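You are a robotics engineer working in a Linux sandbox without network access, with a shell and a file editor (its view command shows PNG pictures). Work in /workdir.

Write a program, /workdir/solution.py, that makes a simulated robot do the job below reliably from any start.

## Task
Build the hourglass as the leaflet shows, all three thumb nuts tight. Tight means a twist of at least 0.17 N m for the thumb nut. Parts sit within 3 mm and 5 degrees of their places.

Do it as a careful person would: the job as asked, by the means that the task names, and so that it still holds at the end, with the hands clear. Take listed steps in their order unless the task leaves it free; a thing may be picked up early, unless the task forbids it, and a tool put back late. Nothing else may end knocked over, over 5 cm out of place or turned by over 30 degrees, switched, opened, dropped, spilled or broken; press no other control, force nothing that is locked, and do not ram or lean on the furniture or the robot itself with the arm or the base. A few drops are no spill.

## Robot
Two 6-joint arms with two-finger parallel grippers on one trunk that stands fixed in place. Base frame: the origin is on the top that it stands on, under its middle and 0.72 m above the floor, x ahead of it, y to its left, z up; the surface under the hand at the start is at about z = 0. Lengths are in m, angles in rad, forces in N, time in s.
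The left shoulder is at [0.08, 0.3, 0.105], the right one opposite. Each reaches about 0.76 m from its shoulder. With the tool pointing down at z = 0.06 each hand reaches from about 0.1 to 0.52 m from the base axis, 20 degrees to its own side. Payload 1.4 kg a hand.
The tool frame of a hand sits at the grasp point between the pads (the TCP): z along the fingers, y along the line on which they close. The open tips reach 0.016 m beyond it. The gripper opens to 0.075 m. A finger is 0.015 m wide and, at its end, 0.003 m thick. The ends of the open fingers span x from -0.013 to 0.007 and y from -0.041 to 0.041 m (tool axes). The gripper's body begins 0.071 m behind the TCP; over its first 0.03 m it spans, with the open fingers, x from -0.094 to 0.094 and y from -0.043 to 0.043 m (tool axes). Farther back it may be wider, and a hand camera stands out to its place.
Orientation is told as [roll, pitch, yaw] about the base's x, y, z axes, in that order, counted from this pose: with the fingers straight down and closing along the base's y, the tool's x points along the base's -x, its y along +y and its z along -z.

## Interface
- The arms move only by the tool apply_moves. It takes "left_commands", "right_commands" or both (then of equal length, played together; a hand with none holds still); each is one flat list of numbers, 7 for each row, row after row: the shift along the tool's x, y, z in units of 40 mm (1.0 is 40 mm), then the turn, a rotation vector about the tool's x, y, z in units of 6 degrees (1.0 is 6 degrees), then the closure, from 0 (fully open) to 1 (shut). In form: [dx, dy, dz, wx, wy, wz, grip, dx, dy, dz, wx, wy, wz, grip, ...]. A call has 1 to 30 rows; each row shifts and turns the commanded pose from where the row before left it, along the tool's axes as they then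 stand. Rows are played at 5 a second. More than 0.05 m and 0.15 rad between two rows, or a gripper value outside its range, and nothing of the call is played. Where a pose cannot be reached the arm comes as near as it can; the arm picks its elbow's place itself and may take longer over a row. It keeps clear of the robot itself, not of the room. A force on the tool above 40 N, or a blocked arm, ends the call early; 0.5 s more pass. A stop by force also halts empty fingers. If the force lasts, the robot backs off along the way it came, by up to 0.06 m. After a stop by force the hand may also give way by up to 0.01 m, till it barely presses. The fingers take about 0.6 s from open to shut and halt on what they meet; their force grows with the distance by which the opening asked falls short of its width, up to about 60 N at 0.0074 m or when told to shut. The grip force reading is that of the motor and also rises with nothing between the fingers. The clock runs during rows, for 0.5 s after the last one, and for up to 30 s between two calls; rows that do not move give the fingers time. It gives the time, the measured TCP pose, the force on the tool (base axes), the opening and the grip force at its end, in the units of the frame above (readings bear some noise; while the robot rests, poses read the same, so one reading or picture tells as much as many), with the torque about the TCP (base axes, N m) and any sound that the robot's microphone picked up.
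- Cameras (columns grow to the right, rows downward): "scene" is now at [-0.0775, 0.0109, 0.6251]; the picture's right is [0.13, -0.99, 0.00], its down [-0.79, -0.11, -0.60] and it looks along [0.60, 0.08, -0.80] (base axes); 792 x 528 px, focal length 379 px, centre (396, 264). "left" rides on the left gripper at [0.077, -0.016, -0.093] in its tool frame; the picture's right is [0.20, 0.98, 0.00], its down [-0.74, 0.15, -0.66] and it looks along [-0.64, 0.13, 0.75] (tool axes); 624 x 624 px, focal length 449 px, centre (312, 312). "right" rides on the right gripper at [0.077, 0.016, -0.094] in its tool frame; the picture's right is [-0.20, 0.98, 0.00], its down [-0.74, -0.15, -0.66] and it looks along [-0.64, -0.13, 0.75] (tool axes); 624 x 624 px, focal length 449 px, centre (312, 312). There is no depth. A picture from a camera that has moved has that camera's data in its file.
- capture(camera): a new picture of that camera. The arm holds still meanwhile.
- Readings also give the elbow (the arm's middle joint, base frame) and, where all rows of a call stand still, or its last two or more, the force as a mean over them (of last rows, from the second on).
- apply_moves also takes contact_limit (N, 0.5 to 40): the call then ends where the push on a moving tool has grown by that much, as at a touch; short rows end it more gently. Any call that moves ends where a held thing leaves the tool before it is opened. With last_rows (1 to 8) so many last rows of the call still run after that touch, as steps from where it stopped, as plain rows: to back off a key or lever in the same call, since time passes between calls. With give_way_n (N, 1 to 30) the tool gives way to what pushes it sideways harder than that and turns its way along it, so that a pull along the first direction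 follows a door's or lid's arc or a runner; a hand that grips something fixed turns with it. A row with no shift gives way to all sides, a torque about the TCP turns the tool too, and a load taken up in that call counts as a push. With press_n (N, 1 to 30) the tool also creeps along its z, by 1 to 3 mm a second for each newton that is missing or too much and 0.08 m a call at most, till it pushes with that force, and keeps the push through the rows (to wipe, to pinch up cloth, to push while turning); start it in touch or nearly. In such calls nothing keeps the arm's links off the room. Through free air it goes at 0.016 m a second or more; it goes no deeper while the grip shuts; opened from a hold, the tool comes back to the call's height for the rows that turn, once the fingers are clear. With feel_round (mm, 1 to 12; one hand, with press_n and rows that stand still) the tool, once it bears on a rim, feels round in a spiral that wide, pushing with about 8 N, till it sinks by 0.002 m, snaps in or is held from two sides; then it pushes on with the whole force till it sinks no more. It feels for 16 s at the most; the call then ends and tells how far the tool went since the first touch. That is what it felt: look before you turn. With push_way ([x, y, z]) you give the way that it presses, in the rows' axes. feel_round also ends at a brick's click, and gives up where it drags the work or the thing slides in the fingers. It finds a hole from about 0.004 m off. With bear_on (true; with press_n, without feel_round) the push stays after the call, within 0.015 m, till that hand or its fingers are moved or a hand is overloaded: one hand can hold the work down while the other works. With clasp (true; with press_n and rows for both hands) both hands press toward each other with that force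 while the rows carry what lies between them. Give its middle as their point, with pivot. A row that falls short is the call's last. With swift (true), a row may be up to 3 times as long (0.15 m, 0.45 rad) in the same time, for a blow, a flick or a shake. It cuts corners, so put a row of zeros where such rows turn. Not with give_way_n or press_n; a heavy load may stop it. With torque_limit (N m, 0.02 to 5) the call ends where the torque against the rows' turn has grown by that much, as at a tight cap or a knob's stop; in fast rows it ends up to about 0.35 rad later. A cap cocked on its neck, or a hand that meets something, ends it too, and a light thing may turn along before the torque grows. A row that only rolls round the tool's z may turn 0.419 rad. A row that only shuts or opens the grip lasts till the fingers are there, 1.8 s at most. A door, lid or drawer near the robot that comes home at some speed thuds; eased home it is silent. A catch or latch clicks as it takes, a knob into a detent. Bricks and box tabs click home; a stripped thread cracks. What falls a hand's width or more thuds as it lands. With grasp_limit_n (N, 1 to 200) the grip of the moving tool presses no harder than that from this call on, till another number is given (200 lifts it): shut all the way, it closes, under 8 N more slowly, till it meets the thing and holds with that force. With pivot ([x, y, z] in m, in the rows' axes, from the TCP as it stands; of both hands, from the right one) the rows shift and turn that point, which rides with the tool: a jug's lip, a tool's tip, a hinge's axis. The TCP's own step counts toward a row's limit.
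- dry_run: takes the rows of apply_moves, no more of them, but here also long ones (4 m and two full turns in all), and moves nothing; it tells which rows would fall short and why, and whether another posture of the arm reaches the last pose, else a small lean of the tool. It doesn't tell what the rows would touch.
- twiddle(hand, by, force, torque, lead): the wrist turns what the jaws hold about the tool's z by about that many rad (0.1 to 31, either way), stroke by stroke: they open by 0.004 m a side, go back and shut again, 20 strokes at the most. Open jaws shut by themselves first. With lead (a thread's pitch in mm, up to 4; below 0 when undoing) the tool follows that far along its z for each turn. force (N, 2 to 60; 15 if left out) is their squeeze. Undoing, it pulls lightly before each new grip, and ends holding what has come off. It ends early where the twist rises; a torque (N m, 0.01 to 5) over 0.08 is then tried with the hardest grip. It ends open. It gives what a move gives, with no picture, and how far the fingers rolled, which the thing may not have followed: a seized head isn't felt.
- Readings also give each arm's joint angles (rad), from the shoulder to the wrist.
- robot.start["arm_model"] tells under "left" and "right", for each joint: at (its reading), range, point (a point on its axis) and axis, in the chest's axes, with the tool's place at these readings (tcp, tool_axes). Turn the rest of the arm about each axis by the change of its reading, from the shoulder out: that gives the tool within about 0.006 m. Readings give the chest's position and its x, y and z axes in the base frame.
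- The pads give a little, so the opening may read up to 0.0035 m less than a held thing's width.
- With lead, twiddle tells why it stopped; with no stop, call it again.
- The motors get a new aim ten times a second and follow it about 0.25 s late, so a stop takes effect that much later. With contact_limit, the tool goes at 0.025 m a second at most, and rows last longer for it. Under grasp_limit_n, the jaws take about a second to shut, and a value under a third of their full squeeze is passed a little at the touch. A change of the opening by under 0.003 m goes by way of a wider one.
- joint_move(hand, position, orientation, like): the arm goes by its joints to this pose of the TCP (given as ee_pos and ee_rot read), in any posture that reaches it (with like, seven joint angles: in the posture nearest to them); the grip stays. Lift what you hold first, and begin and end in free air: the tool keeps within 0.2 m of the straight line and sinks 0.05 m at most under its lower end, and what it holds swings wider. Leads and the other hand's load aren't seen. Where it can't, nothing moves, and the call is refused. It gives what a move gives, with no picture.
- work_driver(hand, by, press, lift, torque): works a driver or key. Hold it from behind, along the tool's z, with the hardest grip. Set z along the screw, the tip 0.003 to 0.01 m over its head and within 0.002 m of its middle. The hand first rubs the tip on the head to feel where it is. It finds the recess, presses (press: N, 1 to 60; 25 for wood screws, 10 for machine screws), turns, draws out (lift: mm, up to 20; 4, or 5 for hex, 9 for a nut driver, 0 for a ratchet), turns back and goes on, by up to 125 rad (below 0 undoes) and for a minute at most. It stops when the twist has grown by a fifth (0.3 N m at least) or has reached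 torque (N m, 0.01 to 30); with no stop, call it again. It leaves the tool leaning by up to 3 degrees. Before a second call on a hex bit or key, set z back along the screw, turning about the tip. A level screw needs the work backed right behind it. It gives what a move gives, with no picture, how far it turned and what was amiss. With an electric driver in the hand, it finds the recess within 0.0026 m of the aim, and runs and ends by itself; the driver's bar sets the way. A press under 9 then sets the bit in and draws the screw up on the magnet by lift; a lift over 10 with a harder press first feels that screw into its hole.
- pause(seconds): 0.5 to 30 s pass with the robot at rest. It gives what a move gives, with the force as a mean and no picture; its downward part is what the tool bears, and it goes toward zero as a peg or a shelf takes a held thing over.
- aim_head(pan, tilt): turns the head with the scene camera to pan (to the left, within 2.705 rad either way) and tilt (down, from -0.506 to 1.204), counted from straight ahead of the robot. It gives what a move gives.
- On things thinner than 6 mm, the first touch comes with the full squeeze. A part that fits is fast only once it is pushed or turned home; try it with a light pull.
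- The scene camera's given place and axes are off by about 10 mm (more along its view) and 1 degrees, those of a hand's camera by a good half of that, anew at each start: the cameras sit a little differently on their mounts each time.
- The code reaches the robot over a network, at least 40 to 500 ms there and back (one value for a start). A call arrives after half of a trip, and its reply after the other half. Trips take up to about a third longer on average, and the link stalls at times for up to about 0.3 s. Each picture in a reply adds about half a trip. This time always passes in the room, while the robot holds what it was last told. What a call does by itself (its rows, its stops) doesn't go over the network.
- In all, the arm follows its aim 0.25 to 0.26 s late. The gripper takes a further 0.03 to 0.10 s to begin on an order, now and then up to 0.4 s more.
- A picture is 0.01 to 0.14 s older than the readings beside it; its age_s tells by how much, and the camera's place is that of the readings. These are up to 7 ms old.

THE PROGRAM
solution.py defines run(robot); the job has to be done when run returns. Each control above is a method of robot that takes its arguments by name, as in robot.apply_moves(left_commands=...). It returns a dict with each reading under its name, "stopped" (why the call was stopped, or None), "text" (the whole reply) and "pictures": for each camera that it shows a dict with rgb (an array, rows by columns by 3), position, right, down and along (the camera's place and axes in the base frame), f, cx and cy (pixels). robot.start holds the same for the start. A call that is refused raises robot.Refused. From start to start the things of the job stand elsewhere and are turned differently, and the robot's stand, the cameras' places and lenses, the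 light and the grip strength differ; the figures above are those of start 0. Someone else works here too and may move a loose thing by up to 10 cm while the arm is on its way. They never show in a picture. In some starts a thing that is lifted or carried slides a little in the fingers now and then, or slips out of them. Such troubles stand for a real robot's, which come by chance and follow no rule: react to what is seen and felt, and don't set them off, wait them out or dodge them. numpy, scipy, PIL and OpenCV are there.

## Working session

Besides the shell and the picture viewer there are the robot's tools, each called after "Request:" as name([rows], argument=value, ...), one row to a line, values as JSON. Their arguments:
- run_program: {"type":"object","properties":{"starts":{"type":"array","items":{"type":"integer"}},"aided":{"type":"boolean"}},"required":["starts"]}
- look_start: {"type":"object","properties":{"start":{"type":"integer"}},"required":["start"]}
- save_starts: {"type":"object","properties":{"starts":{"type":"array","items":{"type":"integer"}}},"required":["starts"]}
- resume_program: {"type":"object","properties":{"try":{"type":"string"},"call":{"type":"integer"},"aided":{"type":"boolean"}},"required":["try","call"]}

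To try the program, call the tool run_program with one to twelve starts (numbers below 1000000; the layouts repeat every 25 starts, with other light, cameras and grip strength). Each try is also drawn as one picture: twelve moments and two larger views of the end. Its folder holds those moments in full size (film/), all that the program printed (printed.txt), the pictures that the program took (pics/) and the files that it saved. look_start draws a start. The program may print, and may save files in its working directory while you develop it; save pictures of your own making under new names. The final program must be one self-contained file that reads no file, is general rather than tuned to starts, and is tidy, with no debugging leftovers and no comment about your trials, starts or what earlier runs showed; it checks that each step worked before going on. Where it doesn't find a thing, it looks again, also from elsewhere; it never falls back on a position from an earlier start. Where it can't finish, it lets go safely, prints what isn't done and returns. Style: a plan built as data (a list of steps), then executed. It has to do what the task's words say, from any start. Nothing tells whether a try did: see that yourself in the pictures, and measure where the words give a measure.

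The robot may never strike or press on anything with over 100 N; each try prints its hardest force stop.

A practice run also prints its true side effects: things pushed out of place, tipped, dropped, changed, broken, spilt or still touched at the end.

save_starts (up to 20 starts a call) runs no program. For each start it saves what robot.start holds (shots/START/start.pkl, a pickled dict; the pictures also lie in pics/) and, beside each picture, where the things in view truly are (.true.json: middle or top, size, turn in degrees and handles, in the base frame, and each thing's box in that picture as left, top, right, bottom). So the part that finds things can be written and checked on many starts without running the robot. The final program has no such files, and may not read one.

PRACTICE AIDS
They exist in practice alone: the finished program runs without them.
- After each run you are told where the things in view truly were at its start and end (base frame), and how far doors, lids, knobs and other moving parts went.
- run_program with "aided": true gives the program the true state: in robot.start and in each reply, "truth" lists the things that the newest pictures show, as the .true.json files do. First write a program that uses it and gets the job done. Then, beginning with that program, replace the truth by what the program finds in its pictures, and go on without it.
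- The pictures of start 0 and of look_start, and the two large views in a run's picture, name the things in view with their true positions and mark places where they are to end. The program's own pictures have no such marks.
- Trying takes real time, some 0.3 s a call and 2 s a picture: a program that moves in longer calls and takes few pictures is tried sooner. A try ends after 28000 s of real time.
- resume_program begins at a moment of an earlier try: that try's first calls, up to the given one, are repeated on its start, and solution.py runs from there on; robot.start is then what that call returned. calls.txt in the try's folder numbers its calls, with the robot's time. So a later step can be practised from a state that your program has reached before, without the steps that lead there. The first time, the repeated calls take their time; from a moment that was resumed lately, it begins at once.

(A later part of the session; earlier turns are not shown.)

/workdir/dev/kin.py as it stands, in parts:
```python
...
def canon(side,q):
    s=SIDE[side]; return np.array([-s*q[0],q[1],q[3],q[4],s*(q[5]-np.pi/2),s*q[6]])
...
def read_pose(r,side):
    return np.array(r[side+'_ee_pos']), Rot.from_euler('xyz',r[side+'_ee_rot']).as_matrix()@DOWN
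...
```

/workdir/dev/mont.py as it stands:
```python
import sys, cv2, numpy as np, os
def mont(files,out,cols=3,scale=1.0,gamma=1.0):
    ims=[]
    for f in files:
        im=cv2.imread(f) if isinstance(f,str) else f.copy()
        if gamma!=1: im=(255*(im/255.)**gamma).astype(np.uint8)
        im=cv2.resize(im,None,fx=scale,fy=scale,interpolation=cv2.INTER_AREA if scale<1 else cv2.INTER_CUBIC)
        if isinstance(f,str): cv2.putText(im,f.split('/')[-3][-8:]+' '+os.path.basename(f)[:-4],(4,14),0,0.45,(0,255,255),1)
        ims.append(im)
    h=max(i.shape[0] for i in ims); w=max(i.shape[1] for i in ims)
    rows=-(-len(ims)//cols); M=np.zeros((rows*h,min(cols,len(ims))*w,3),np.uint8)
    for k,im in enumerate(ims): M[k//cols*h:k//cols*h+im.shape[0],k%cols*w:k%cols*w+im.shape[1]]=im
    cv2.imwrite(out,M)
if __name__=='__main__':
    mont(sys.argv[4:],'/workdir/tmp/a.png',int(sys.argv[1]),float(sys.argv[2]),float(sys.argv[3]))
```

View /workdir/tmp/b.png

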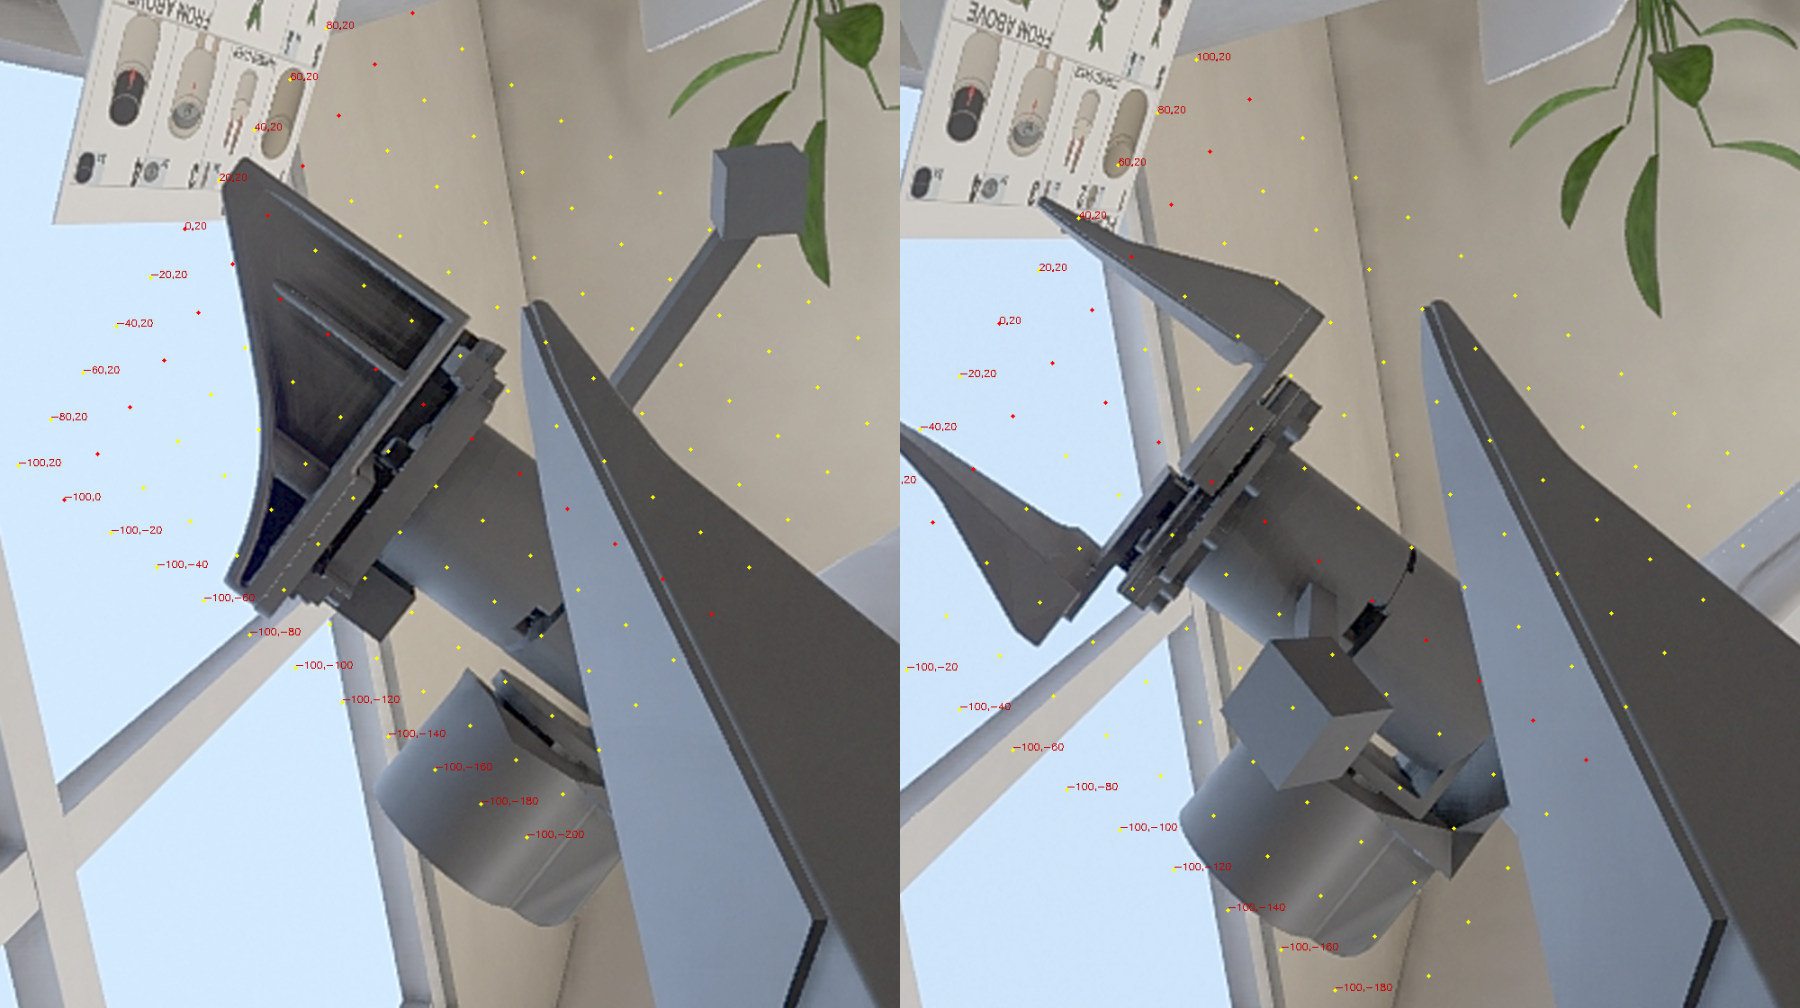

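View /workdir/tmp/a.png

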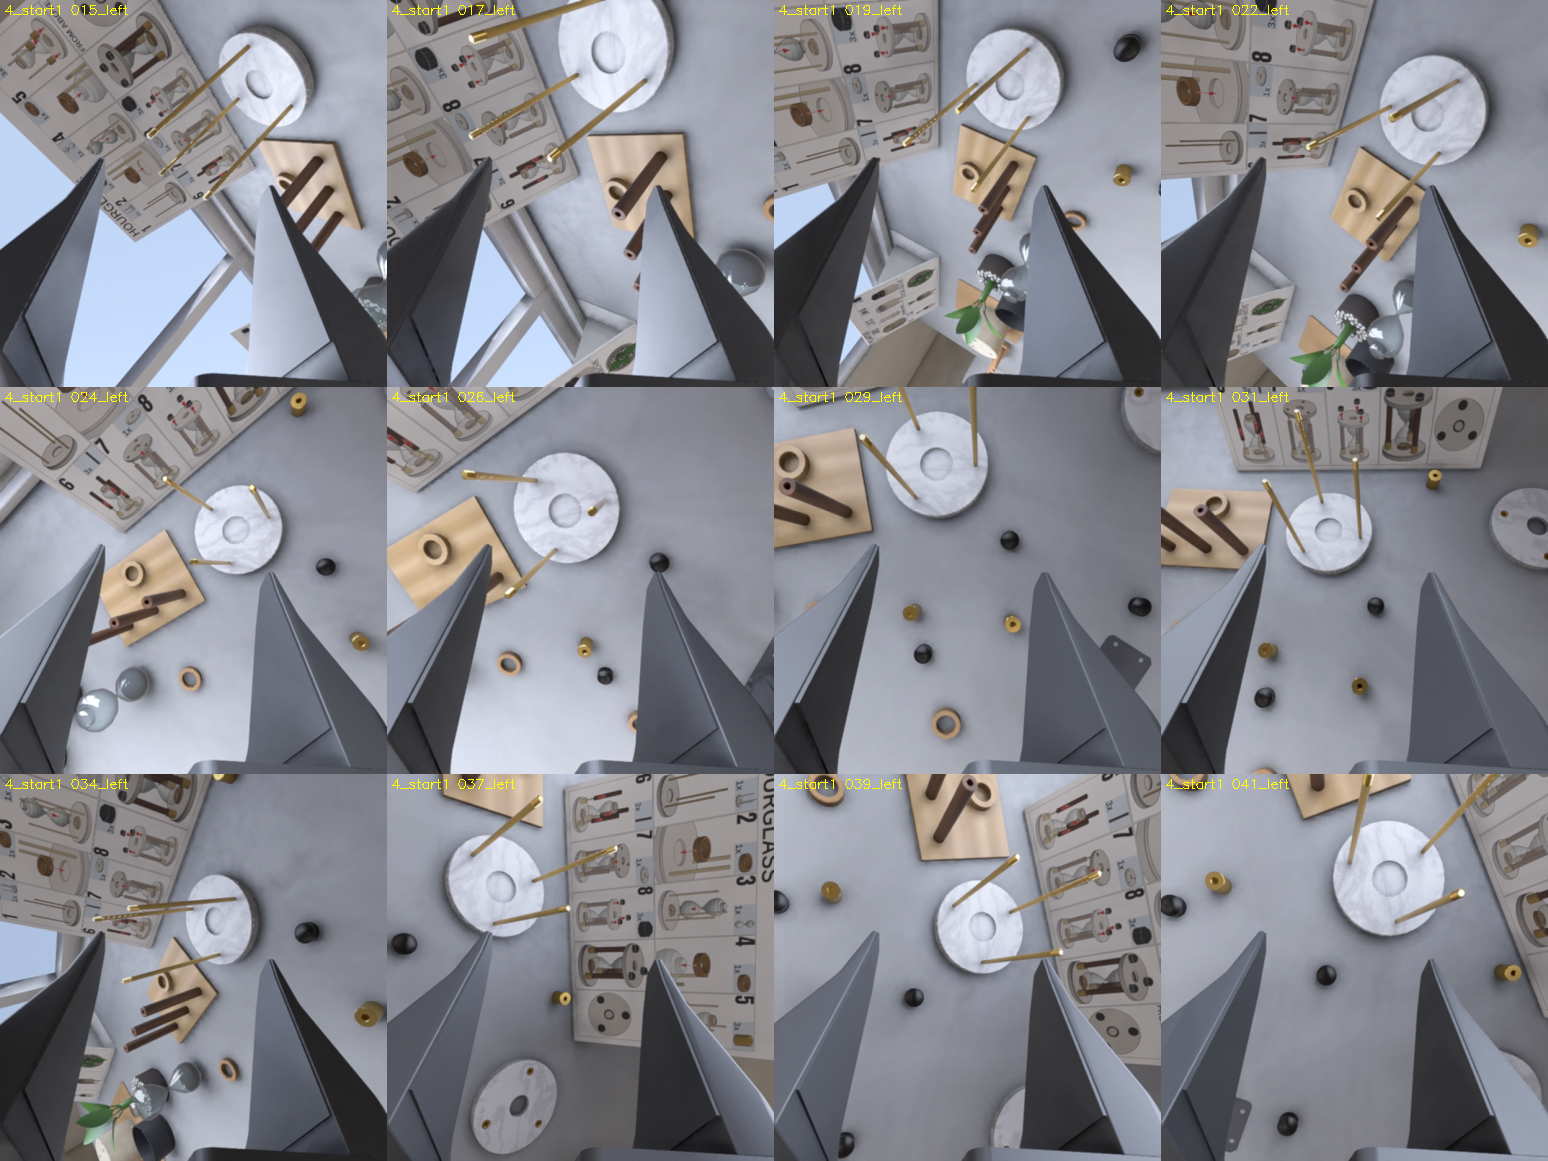

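```bash
cd /workdir; cat > tmp/c.py <<'E'
import sys; sys.path.insert(0,'/workdir/dev')
from mont import mont
import cv2
def crop(f,x,y,w=110): 
    im=cv2.imread(f); x=int(x/0.62); y=int(y/0.62); c=im[max(0,y-w//2):y+w//2,max(0,x-w//2):x+w//2]; return cv2.resize(c,(390,390),interpolation=cv2.INTER_CUBIC)
P='runs/004_start1/pics/%03d_left.png'
mont([crop(P%17,100,35,90),crop(P%17,100,125,90),crop(P%17,220,50,240),crop(P%17,235,205,110),
crop(P%34,365,240,70),crop(P%34,305,158,70),crop(P%29,172,336,70),crop(P%24,112,308,160),
crop(P%37,127,330,190),crop(P%41,55,108,60),crop(P%39,196,30,120),crop(P%34,160,315,190)],'tmp/a.png',4)
E
python3 tmp/c.py
```

```text
(no output)
```

View /workdir/tmp/a.png

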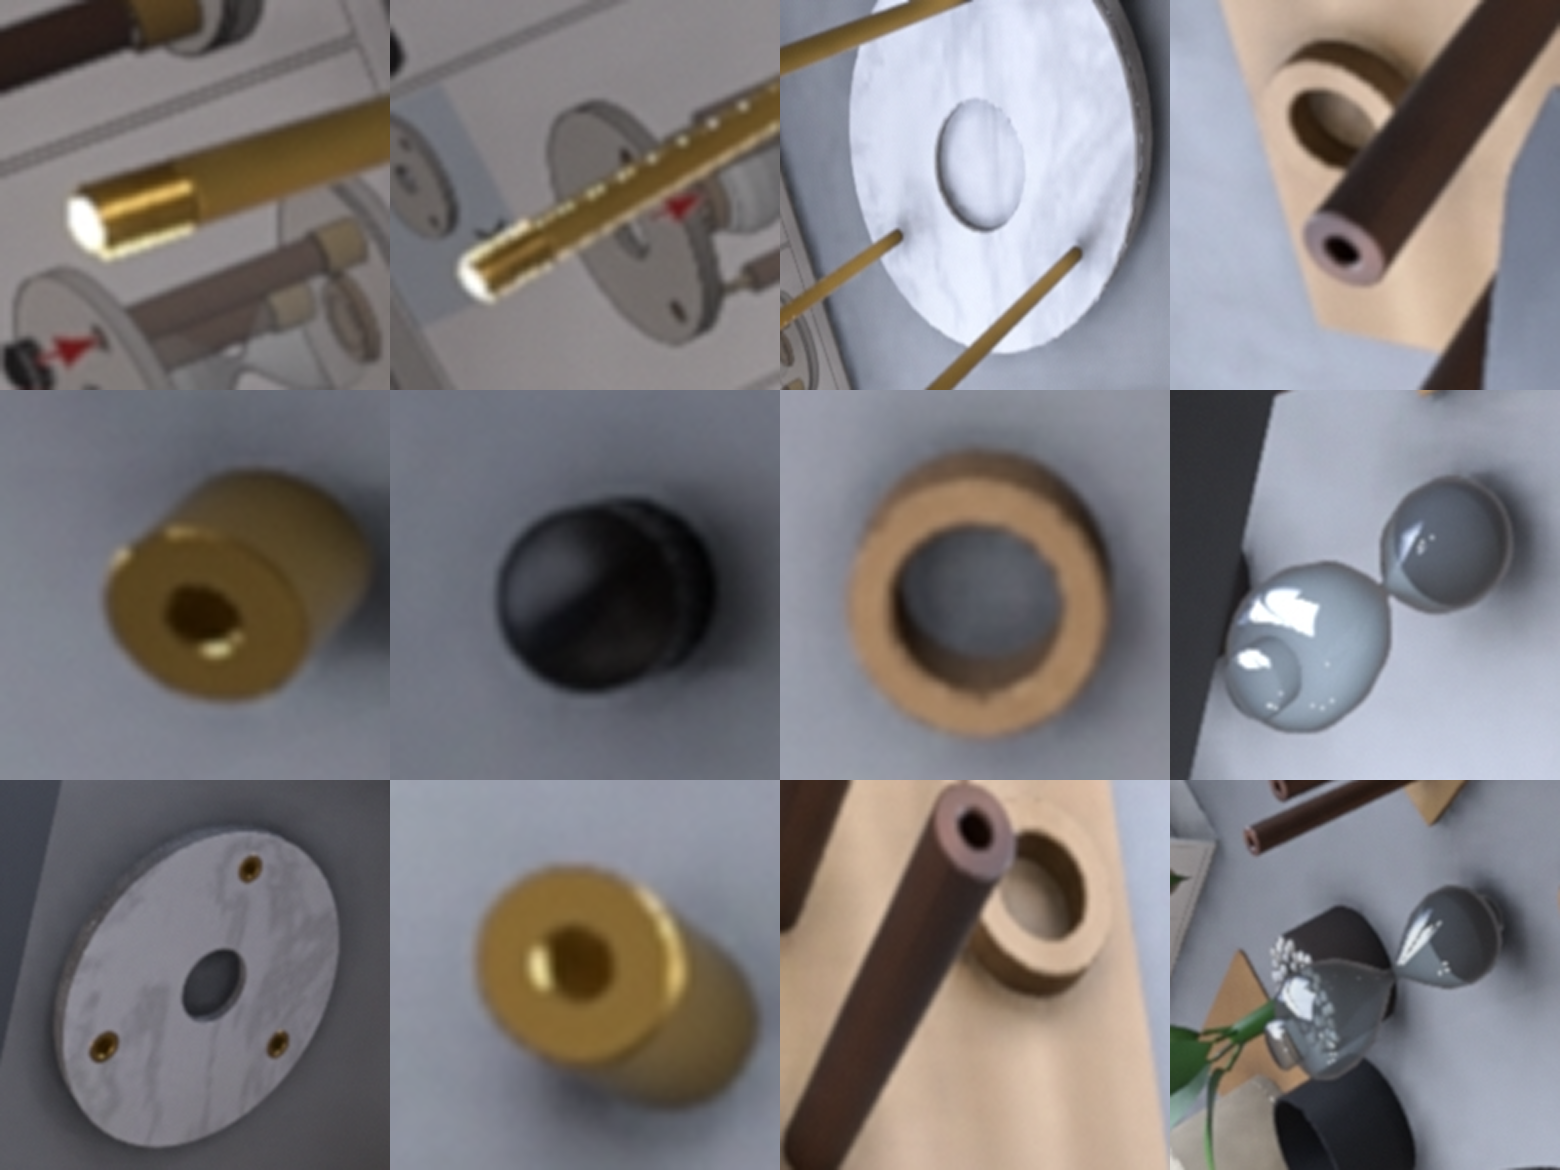

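```bash
cd /workdir; cat > dev/ef.py <<'E'
from kin import *
import cv2
class View:
    def __init__(s,p):
        s.pos=np.array(p['position'],float); A=np.array([p['right'],p['down'],p['along']],float)
        U,_,V=np.linalg.svd(A); s.axes=U@V; s.f=p['f']; s.c=np.array([p['cx']-0.5,p['cy']-0.5]); s.rgb=p['rgb']
        x=cv2.GaussianBlur(p['rgb'].astype(np.float32),(0,0),0.7)
        g=np.log(x+12); s.chan=np.dstack([np.log(x.mean(2)+40),0.8*(g[...,0]-g[...,2])])
    def project(s,P,pos=None,axes=None):
        w=(P-(s.pos if pos is None else pos))@(s.axes if axes is None else axes).T
        return s.c+s.f*w[...,:2]/np.maximum(w[...,2:],1e-3)
def ring(c,r,z,n=40,a0=0,a1=2*np.pi):
    a=np.linspace(a0,a1,n,endpoint=False)+(a1-a0)/n/2
    return np.c_[c[0]+r*np.cos(a),c[1]+r*np.sin(a),np.full(n,z)], np.c_[-np.sin(a),np.cos(a),np.zeros(n)]
def limbs(c,r,z0,z1,eye,n=10):
    d=eye[:2]-c[:2]; a=np.arctan2(d[1],d[0]); h=np.arccos(min(1,r/np.hypot(*d))); z=np.linspace(z0,z1,n+2)[1:-1]
    P=[np.c_[np.full(n,c[0]+r*np.cos(a+k*h)),np.full(n,c[1]+r*np.sin(a+k*h)),z] for k in(1,-1)]
    return np.vstack(P),np.tile([0,0,1.],(2*n,1))
def cyl(c,r,z0,z1,eye,n=12):
    a=np.arctan2(eye[1]-c[1],eye[0]-c[0])
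    return [limbs(c,r,z0,z1,eye,n//3),ring(c,r,z1,n,a+np.pi/2,a+1.5*np.pi),ring(c,r,z0,n,a-np.pi/2,a+np.pi/2)]
def stack(L): return np.vstack([l[0] for l in L]),np.vstack([l[1] for l in L])
def search(v,uv,nrm,w):
    t=np.arange(-w-1,w+1.01,0.5); X=(uv[:,None,:]+t[None,:,None]*nrm[:,None,:]).astype(np.float32)
    S=cv2.remap(v.chan,X[...,0],X[...,1],cv2.INTER_LINEAR,borderMode=cv2.BORDER_REPLICATE)
    G=np.linalg.norm(S[:,2:]-S[:,:-2],axis=2); t=t[1:-1]
    pk=(G[:,1:-1]>=G[:,2:])&(G[:,1:-1]>G[:,:-2]); sc=np.where(pk,np.minimum(G[:,1:-1],0.12)*np.exp(-0.5*(t[1:-1]/w/0.8)**2),0)
    i=sc.argmax(1)+1; k=np.arange(len(i)); a,b,c=G[k,i-1],G[k,i],G[k,i+1]
    off=t[i]+0.25*(a-c)/np.minimum(a-2*b+c,-1e-6)
    ok=(sc.max(1)>0.015)&(uv>3).all(1)&(uv<np.array(v.rgb.shape[1::-1])-4).all(1)
    return off,ok
def normals(v,P,T,pos=None,axes=None):
    uv=v.project(P,pos,axes); d=v.project(P+1e-4*T,pos,axes)-uv; d/=np.linalg.norm(d,axis=1,keepdims=True)+1e-12
    return uv,np.c_[d[:,1],-d[:,0]]
E
cat > tmp/cal.py <<'E'
import sys; sys.path.insert(0,'/workdir/dev')
from ef import *; from mont import mont
import pickle
from scipy.optimize import least_squares
np.set_printoptions(precision=3,suppress=True,linewidth=200)
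GEO=dict(R=0.067,H=0.018,rr=0.05,ph=0.0,rec=0.0205)
def model(T,eye,g):
    L=[]
    for t in T:
        c=np.array(t['centre']); n=t['name']
        if n=='marble foot':
            L+=[ring(c,g['R'],g['H'],60),ring(c,g['rec'],g['H'],24)]
            for k in range(3):
                a=np.radians(t['yaw'])+g['ph']+k*2*np.pi/3; q=c+g['rr']*np.array([np.cos(a),np.sin(a),0]); L.append(limbs(q,0.003,g['H'],0.17,eye,14))
        if n=='brass collar': L+=cyl(c,0.0105,0,0.025,eye)
        if n=='cork ring': L+=[ring(c,0.02,0.012,20)]
        if n=='marble top': L+=[ring(c,0.067,0.012,40)]
        if n=='walnut column': L+=[limbs(c,0.0085,0.01,0.126,eye,10),ring(c,0.0085,0.126,10)]
    return stack(L)
def things(L):
    D={}
    for l in L:
        for t in l.get('truth',[]): D[(t['name'],tuple(t['centre']))]=t
    return list(D.values())
if __name__=='__main__':
    L=pickle.load(open('runs/004_start1/log.pkl','rb')); T=things(L); out=[]
    for l in [l for l in L if l['tag']=='view'][4:12:2]+[l for l in L if 'scene' in l.get('pictures',{})][1:3]:
        v=View(list(l['pictures'].values())[0]); P,_=model(T,v.pos,GEO); im=v.rgb[:,:,::-1].copy()
        for q in v.project(P): 
            if abs(q).max()<2000: cv2.circle(im,tuple(int(x) for x in q),1,(0,0,255),-1)
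        out.append(im[:528,100:724] if im.shape[1]>700 else im)
    mont(out,'tmp/a.png',3,0.85)
E
python3 tmp/cal.py
```

```text
(no output)
```

View /workdir/tmp/a.png

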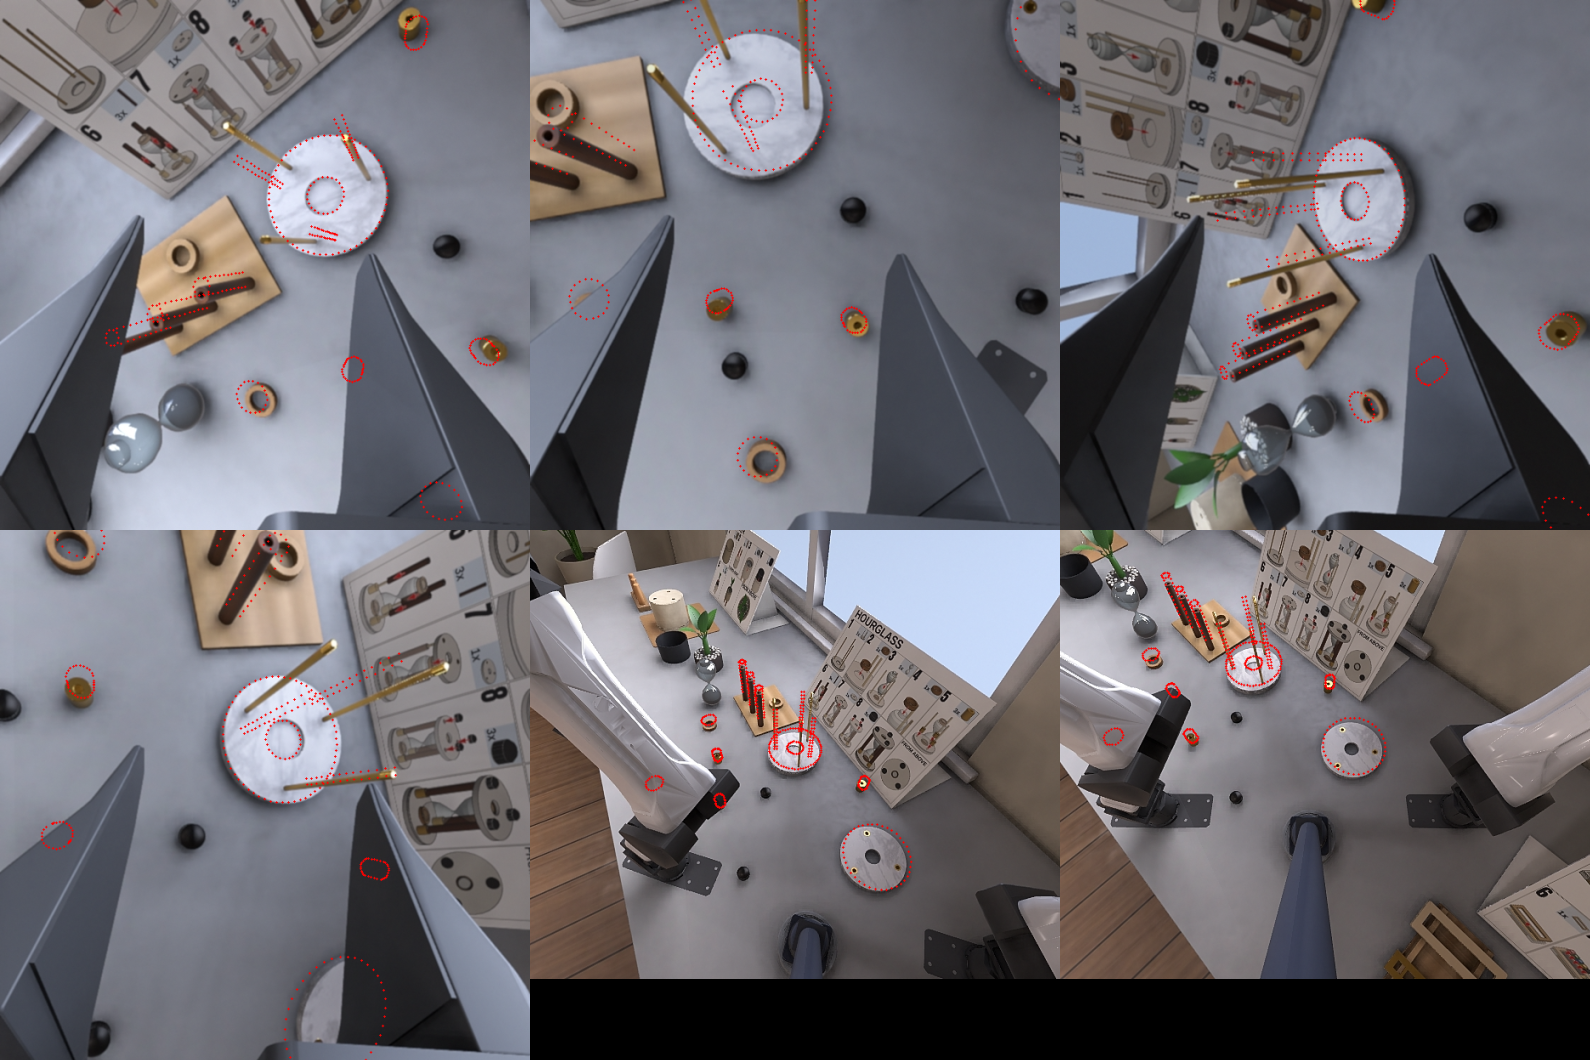

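```bash
cd /workdir; cat > tmp/cal2.py <<'E'
from cal import *
def pose(v,x): return v.pos+x[:3], v.axes@Rot.from_rotvec(x[3:6]).as_matrix().T
def fit(v,T,g,x,ws=(12,8,5,3,2,2)):
    for w in ws:
        pos,ax=pose(v,x); P,Tn=model(T,pos,g); uv,n=normals(v,P,Tn,pos,ax); off,ok=search(v,uv,n,w)
        P,tg,n=P[ok],(uv+off[:,None]*n)[ok],n[ok]
        res=lambda x:np.r_[((v.project(P,*pose(v,x))-tg)*n).sum(1),x[:3]/0.02,x[3:]/0.06]
        x=least_squares(res,x,loss='cauchy',f_scale=w/4,x_scale=0.01,max_nfev=8).x
    r=res(x)[:-6]; return x,(abs(r)<0.7).sum(),np.median(abs(r))
if __name__=='__main__':
    g=dict(GEO); g['ph']=np.radians(float(sys.argv[1])); g['rr']=0.052
    allv=[]; rng=np.random.default_rng(0)
    for run in ['runs/004_start1','runs/004_start7','runs/004_start8']:
        L=pickle.load(open(run+'/log.pkl','rb')); T=things(L); out=[]
        for l in [l for l in L if l['tag']=='view']:
            v=View(l['pictures']['left'])
            best=max((fit(v,T,g,np.r_[np.zeros(3),rng.normal(0,0.03,3)*(k>0)]) for k in range(10)),key=lambda b:b[1])
            x=best[0]; print(run[-6:],canon('left',l['left_joint angles']),x[:3]*1000,np.degrees(x[3:]),best[1],round(best[2],2))
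            allv.append((run,{k:w for k,w in l.items() if k!='truth'},T,x))
            P,_=model(T,pose(v,x)[0],g); im=v.rgb[:,:,::-1].copy()
            for q in v.project(P,*pose(v,x)):
                if abs(q).max()<2000: cv2.circle(im,tuple(int(round(x)) for x in q),1,(0,0,255),-1)
            out.append(im)
        if run.endswith('1'): mont(out[2:8],'tmp/a.png',3,0.8)
    pickle.dump(allv,open('tmp/allv.pkl','wb'))
E
cd tmp; ln -sf ../runs runs; mkdir -p tmp; cd ..; PYTHONPATH=tmp python3 tmp/cal2.py -30
```

```text
Traceback (most recent call last):
  File "/workdir/tmp/cal2.py", line 1, in <module>
    from cal import *
  File "/workdir/tmp/cal.py", line 2, in <module>
    from ef import *; from mont import mont
    ^^^^^^^^^^^^^^^^
  File "/workdir/dev/ef.py", line 2, in <module>
    import cv2
ModuleNotFoundError: No module named 'cv2'
```

View /workdir/tmp/a.png

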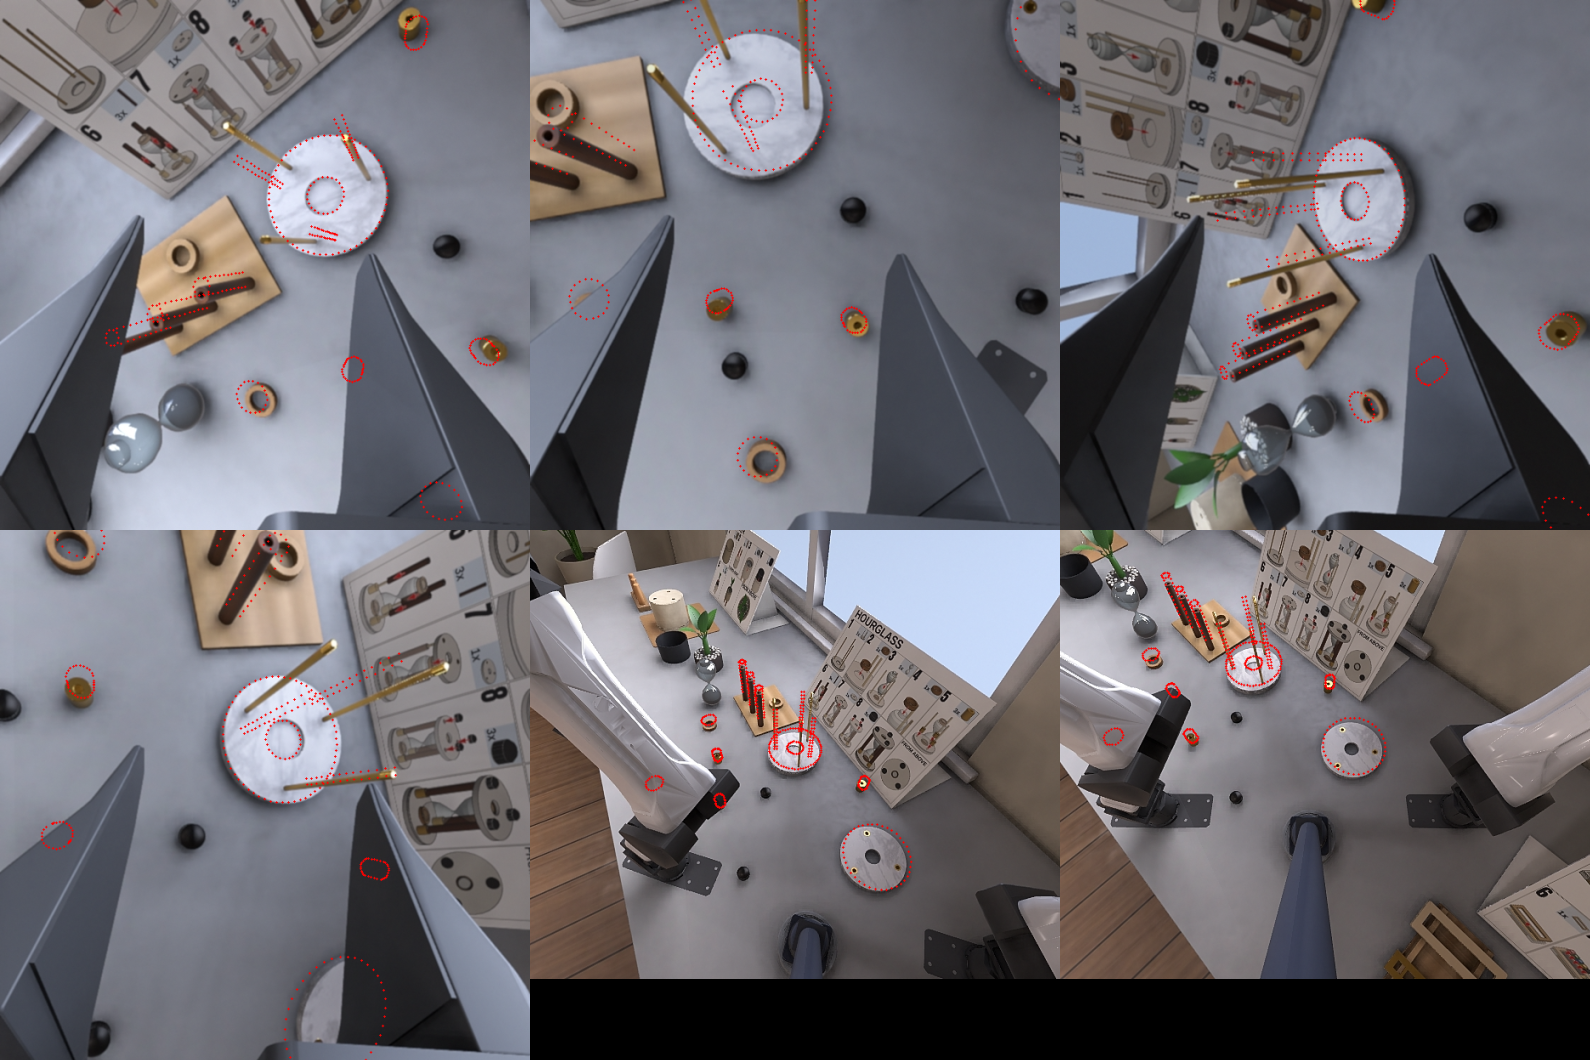

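```bash
cd /workdir; export OMP_NUM_THREADS=1; time python3 tmp/cal2.py -30
```

```text
start1 [ 0.236 -0.511  1.888  1.353 -0.761 -0.065] [-0.214  0.157 -7.052] [ 1.601 -1.413 -1.341] 125 0.5
start1 [ 0.084  0.093  1.37   1.421 -0.557  0.208] [ -4.243   3.334 -10.686] [ 0.862 -1.576 -2.333] 124 0.35
start1 [-0.435 -0.162  1.347  1.435 -0.084  1.145] [-3.546  0.773 -8.808] [ 2.073  0.035 -2.524] 181 0.44
start1 [-0.264 -0.098  1.464  1.258 -0.245  1.246] [-3.974 -6.194 -9.476] [ 2.359 -0.197 -2.183] 156 0.6
start1 [ 0.101 -0.082  1.351  1.44  -0.618  1.513] [ -8.997 -11.748  -7.748] [ 1.893 -1.324 -2.272] 177 0.61
start1 [-0.227 -0.024  1.442  1.4   -0.307  1.918] [ -7.742 -10.951  -9.07 ] [ 1.81  -0.454 -2.692] 164 0.44
start1 [ 0.34  -0.398  1.841  1.456 -0.627  1.73 ] [ -3.949 -12.268  -4.323] [ 1.273 -0.738 -2.588] 166 0.44
start1 [ 0.492 -0.815  2.15   1.297 -0.918  1.963] [ -1.74  -15.424  -0.53 ] [ 2.268 -1.221 -1.908] 195 0.5
start1 [-0.157 -0.878  2.147  1.077 -0.468  1.37 ] [-4.439 -5.094 -9.579] [ 2.263 -1.352 -1.406] 183 0.47
start1 [-1.229 -0.272  1.775  1.292  0.855 -1.204] [10.502 -4.214  1.123] [ 2.584  0.244 -2.171] 142 0.41
start1 [-1.025 -0.513  1.99   1.295  0.773 -1.682] [10.925 -7.177  0.91 ] [ 2.272  0.876 -2.662] 151 0.45
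start1 [-1.    -0.347  1.948  1.292  0.633 -1.97 ] [ -4.792  -0.968 -11.492] [-0.382 -0.933  0.198] 83 0.69
start1 [-0.41  -0.209  1.555  1.29   0.136 -1.499] [10.514 -0.938 -3.058] [ 1.105 -0.052 -3.231] 144 0.49
start1 [ 0.148 -0.557  1.866  1.299 -0.503 -1.475] [ 9.989  1.019 -5.31 ] [ 0.864 -1.507 -2.489] 145 0.36
start7 [-0.175 -0.503  2.262  0.838 -1.129  1.009] [ 7.729 -5.034  2.266] [ 0.651 -0.04   0.736] 181 0.35
start7 [-0.098  0.087  1.78   1.419 -1.189  1.641] [ 3.214 -3.277 -7.453] [ 0.837 -0.618 -0.077] 221 0.42
start7 [-0.468 -0.62   2.128  0.935 -0.499  1.705] [ 9.96   0.573 -5.498] [ 0.858 -0.166  0.167] 154 0.42
start7 [-0.817 -0.7    2.073  1.07  -0.159  1.435] [ 8.715 -2.45  -2.588] [ 1.166 -0.301 -0.026] 156 0.35
start7 [-0.983 -0.747  2.08   0.888 -0.147  1.382] [ 8.75  -4.485  1.206] [ 1.201 -0.043  0.397] 188 0.46
start7 [-0.492  0.089  1.381  1.395 -0.489  0.307] [ 2.716 -8.642  1.018] [ 0.708 -0.111 -0.106] 198 0.39
start7 [-1.497 -0.717  1.976  1.159  0.466 -0.949] [-7.637  8.499 -2.915] [-0.526 -1.216 -0.831] 112 0.52
start7 [-1.443 -0.656  2.073  0.997  0.667 -1.162] [-7.601  1.83   3.643] [0.346 0.375 0.261] 111 0.64
start7 [-1.395 -0.29   1.733  1.103  0.64  -1.196] [-4.73  -3.252 -8.104] [ 1.662  0.001 -0.608] 191 0.38
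start7 [-1.625 -0.258  1.726  1.347  0.696 -1.124] [-3.823 -0.986 -7.991] [ 1.841 -0.137 -0.206] 214 0.43
start7 [-1.581 -0.515  1.993  1.325  0.731 -1.676] [-3.891 11.624 -3.071] [ 0.225 -0.841 -0.797] 123 0.65
start7 [-0.974 -0.209  1.557  1.292  0.15  -1.491] [-7.702 -2.205 -6.67 ] [ 1.451  0.299 -0.656] 220 0.39
start7 [-0.407 -0.557  1.866  1.295 -0.505 -1.477] [-8.841 -4.401 -2.615] [ 0.748  0.286 -0.526] 204 0.4
start7 [-0.627 -0.702  2.192  0.768 -0.295 -1.761] [ -6.77   19.764 -10.383] [-3.51   0.603  0.025] 102 0.68
start8 [ 0.346 -0.511  1.892  1.34  -0.765 -0.063] [-4.445 -6.594  5.377] [-1.685 -0.909  1.076] 174 0.54
start8 [ 0.223 -0.492  1.778  1.333 -0.402 -0.319] [-2.974  2.151 -0.178] [-1.446 -1.821 -1.205] 131 0.59
start8 [ 0.197  0.091  1.375  1.428 -0.499  0.204] [-3.237 -4.253  1.522] [-1.673 -1.26   1.424] 177 0.6
start8 [-0.312 -0.152  1.34   1.435 -0.093  1.14 ] [12.024 -2.004 14.429] [-2.221  0.845 -0.007] 114 0.67
start8 [-0.143 -0.105  1.47   1.255 -0.243  1.248] [-1.765 -3.166  4.606] [-2.094 -0.781  0.876] 195 0.49
start8 [ 0.038  0.115  1.182  1.438 -0.349  1.829] [-0.833  4.092  6.474] [-2.343 -1.873  0.733] 252 0.39
start8 [-0.112  0.012  1.433  1.414 -0.307  1.92 ] [0.176 2.979 4.915] [-2.515 -1.513  1.554] 201 0.46
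start8 [-0.3   -0.738  2.07   0.895 -0.164  1.395] [-3.988 -3.078  9.02 ] [-3.009 -0.617  0.116] 205 0.54
start8 [-1.114 -0.271  1.773  1.293  0.855 -1.208] [  1.148  19.054 -10.617] [-4.192  0.44  -0.509] 93 0.86
start8 [-0.826 -0.168  1.812  1.08   0.831 -1.614] [-9.287  9.879 -9.001] [-3.331 -1.072  1.272] 174 0.55
start8 [-0.864 -0.326  1.908  1.26   0.633 -1.97 ] [-9.707 13.367 -6.264] [-3.716 -1.342  1.798] 169 0.54
start8 [-0.888 -0.511  1.988  1.292  0.721 -1.763] [-8.281  9.632 -7.357] [-3.192 -0.588  1.161] 182 0.5
start8 [-0.295 -0.209  1.553  1.29   0.146 -1.492] [-11.681   2.743  -9.184] [-2.377 -1.733  1.218] 148 0.63
start8 [ 0.264 -0.552  1.862  1.295 -0.499 -1.456] [-10.725  -1.63   -7.668] [-1.425 -1.867  1.556] 171 0.53
real	0m30.421s
user	0m30.020s
sys	0m0.368s
```

```bash
cd /workdir; cat > tmp/cal3.py <<'E'
from cal import *
from cal2 import pose
from scipy.sparse import lil_matrix
A=[a for a in pickle.load(open('tmp/allv.pkl','rb'))]
bad={11,20,21,24,27,29,31,36}
A=[a for i,a in enumerate(A) if i not in bad]
V=[View(a[1]['pictures']['left']) for a in A]; X=np.array([a[3] for a in A]); runs=sorted({a[0] for a in A})
names=['R','H','rr','ph','rec','rod','colR','colH','corkR','topR','wR','k1']+['f%d'%i for i in range(3)]+['yaw%d'%i for i in range(3)]
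G=np.array([0.066,0.018,0.052,-np.pi/6,0.0205,0.003,0.0105,0.025,0.02,0.066,0.0085,0]+[0]*6)
def model(T,eye,G,ri):
    g=dict(zip(names,G)); L=[]
    for t in T:
        c=np.array(t['centre']); n=t['name']
        if n=='marble foot':
            L+=[ring(c,g['R'],g['H'],60),ring(c,g['rec'],g['H'],24)]
            for k in range(3):
                a=np.radians(t['yaw'])+g['ph']+g['yaw%d'%ri]+k*2*np.pi/3; q=c+g['rr']*np.array([np.cos(a),np.sin(a),0]); L.append(limbs(q,g['rod'],0.02,0.17,eye,14))
        if n=='brass collar': L+=cyl(c,g['colR'],0,g['colH'],eye)
        if n=='cork ring': L+=[ring(c,g['corkR'],0.012,20)]
        if n=='marble top': L+=[ring(c,g['topR'],0.012,40)]
        if n=='walnut column': L+=[limbs(c,g['wR'],0.01,0.126,eye,10),ring(c,g['wR'],0.126,10)]
    return stack(L)
def proj(v,P,x,G,ri):
    uv=v.project(P,*pose(v,x)); d=(uv-v.c)/v.f; return v.c+v.f*d*(1+G[12+ri]+G[11]*np.minimum((d**2).sum(1,keepdims=True),2))
for w in [4,3,2,2,1.5,1.5]:
    H=np.zeros((len(G)+6*len(A),)*2); b=np.zeros(len(H)); allr=[]
    for i,(a,v) in enumerate(zip(A,V)):
        ri=runs.index(a[0]); eye=pose(v,X[i])[0]
        P,Tn=model(a[2],eye,G,ri); _,n=normals(v,P,Tn,*pose(v,X[i])); uv=proj(v,P,X[i],G,ri); off,ok=search(v,uv,n,w)
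        z=np.r_[G,X[i]]; f=lambda z:(proj(v,model(a[2],eye,z[:-6],ri)[0],z[-6:],z[:-6],ri)*n).sum(1)[ok]
        f0=f(z); J=np.array([(f(z+1e-5*e)-f0)/1e-5 for e in np.eye(len(z))]).T; r=off[ok]; W=1/(1+(r/(w/4))**2)
        idx=np.r_[np.arange(len(G)),len(G)+6*i+np.arange(6)]; H[np.ix_(idx,idx)]+=J.T@(J*W[:,None]); b[idx]+=J.T@(W*r); allr+=list(r)
    H[3,3]+=1e8
    d=np.linalg.solve(H+np.eye(len(H))*1,b); G=G+d[:len(G)]; X+=d[len(G):].reshape(-1,6)
    print(np.median(np.abs(allr)))
print({n:round(float(g),5) for n,g in zip(names,G)})
pickle.dump([(a[0],a[1],pose(v,x)) for a,v,x in zip(A,V,X)],open('tmp/poses.pkl','wb'))
E
export OMP_NUM_THREADS=1; time python3 tmp/cal3.py
cat > tmp/cal4.py <<'E'
from cal import *
A=pickle.load(open('tmp/poses.pkl','rb')); runs=sorted({a[0] for a in A})
def torques(u):
    def U(u):
        p,R,(sh,el,j4,j5)=fk('left',u,True); return 9.81*(1.3*(sh+el)[2]/2+1.0*(el+j4)[2]/2+0.45*(j4+j5)[2]/2+0.9*(j5+0.06*R[:,2]+0.008*R[:,0])[2])
    return np.array([(U(u+1e-4*e)-U(u))/1e-4 for e in np.eye(6)])
for mode in ['bias','bias+flex']:
  for run in runs:
    D=[]
    for a in A:
        if a[0]!=run: continue
        l=a[1]; p,R=read_pose(l,'left'); u=ik('left',p,R,-0.2); c=l['pictures']['left']; v=View(c)
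        D.append((u,R.T@(v.pos-p),v.axes@R,a[2],torques(u)))
    def res(z):
        out=[]
        for u,cp,cR,(pos,ax),tau in D:
            du=z[:6]-(z[12:18]*tau if mode!='bias' else 0)
            p,R=fk('left',u+du); pos2=p+R@(cp+z[6:9]); ax2=cR@Rot.from_rotvec(z[9:12]).as_matrix()@R.T
            out+=[(pos-pos2)*1000,Rot.from_matrix(ax.T@ax2).as_rotvec()*300]
        return np.r_[np.concatenate(out),z[:6]/0.05,z[6:9]/0.005,z[9:12]/0.01,z[12:]/0.05]
    z=least_squares(res,np.zeros(18),x_scale=0.01,loss='soft_l1').x; r=res(z)[:-18].reshape(-1,6)
    print(mode,run,'bias deg',np.degrees(z[:6]),'mount',z[6:9]*1000,np.degrees(z[9:12]),'flex deg/Nm',np.degrees(z[12:]),'\n   rms mm',r[:,:3].std(0),'deg',np.degrees(r[:,3:].std(0)/300))
E
python3 tmp/cal4.py
```

```text
0.8275022581219673
0.3750918097794056
0.3303578346967697
0.315953753888607
0.30656618624925613
0.30401717126369476
{'R': 0.06687, 'H': 0.01772, 'rr': 0.05104, 'ph': -0.5236, 'rec': 0.02103, 'rod': 0.00241, 'colR': 0.00972, 'colH': 0.02508, 'corkR': 0.01989, 'topR': 0.06711, 'wR': 0.008, 'k1': -0.00158, 'f0': -0.00451, 'f1': -0.00611, 'f2': -0.00465, 'yaw0': -0.00034, 'yaw1': 0.00166, 'yaw2': -0.00234}
bias runs/004_start1 bias deg [-0.283  0.165 -0.386  0.675  0.158 -2.908] mount [2.26  1.954 9.754] [0.302 0.596 0.034] flex deg/Nm [0. 0. 0. 0. 0. 0.] 
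   rms mm [1.009 0.993 0.952] deg [0.114 0.299 0.162]
bias runs/004_start7 bias deg [-0.066  0.25  -0.084  0.803  0.522 -0.516] mount [-7.709 -6.641  6.853] [-0.228  0.503 -0.176] flex deg/Nm [0. 0. 0. 0. 0. 0.] 
   rms mm [0.813 0.695 1.386] deg [0.148 0.292 0.143]
bias runs/004_start8 bias deg [ 0.334 -1.901  2.728 -2.747 -1.419  1.921] mount [ 0.286 -4.212 -1.226] [ 0.156 -0.297 -0.004] flex deg/Nm [0. 0. 0. 0. 0. 0.] 
   rms mm [0.933 0.896 2.689] deg [0.206 0.263 0.235]
bias+flex runs/004_start1 bias deg [-0.291 -0.114 -2.205  0.695  0.162 -2.905] mount [2.277 1.976 9.729] [0.29  0.616 0.039] flex deg/Nm [ 0.     0.092  0.403 -0.109 -0.103 -0.937] 
   rms mm [0.638 1.033 1.011] deg [0.117 0.24  0.161]
bias+flex runs/004_start7 bias deg [-0.096  0.318 -0.038  0.344  0.527 -0.495] mount [-7.6   -6.771  6.576] [-0.297  0.412 -0.17 ] flex deg/Nm [ 0.    -0.043 -0.001  0.618  0.272 -1.783] 
   rms mm [0.749 0.746 1.162] deg [0.198 0.154 0.138]
bias+flex runs/004_start8 bias deg [ 0.314 -2.14   0.73  -2.902 -1.401  1.946] mount [ 0.268 -3.958 -0.922] [ 0.134 -0.291  0.004] flex deg/Nm [-0.     0.063  0.417  0.387 -0.092 -0.56 ] 
   rms mm [0.947 1.005 2.693] deg [0.225 0.252 0.239]
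real	0m14.039s
user	0m13.625s
sys	0m0.387s
```

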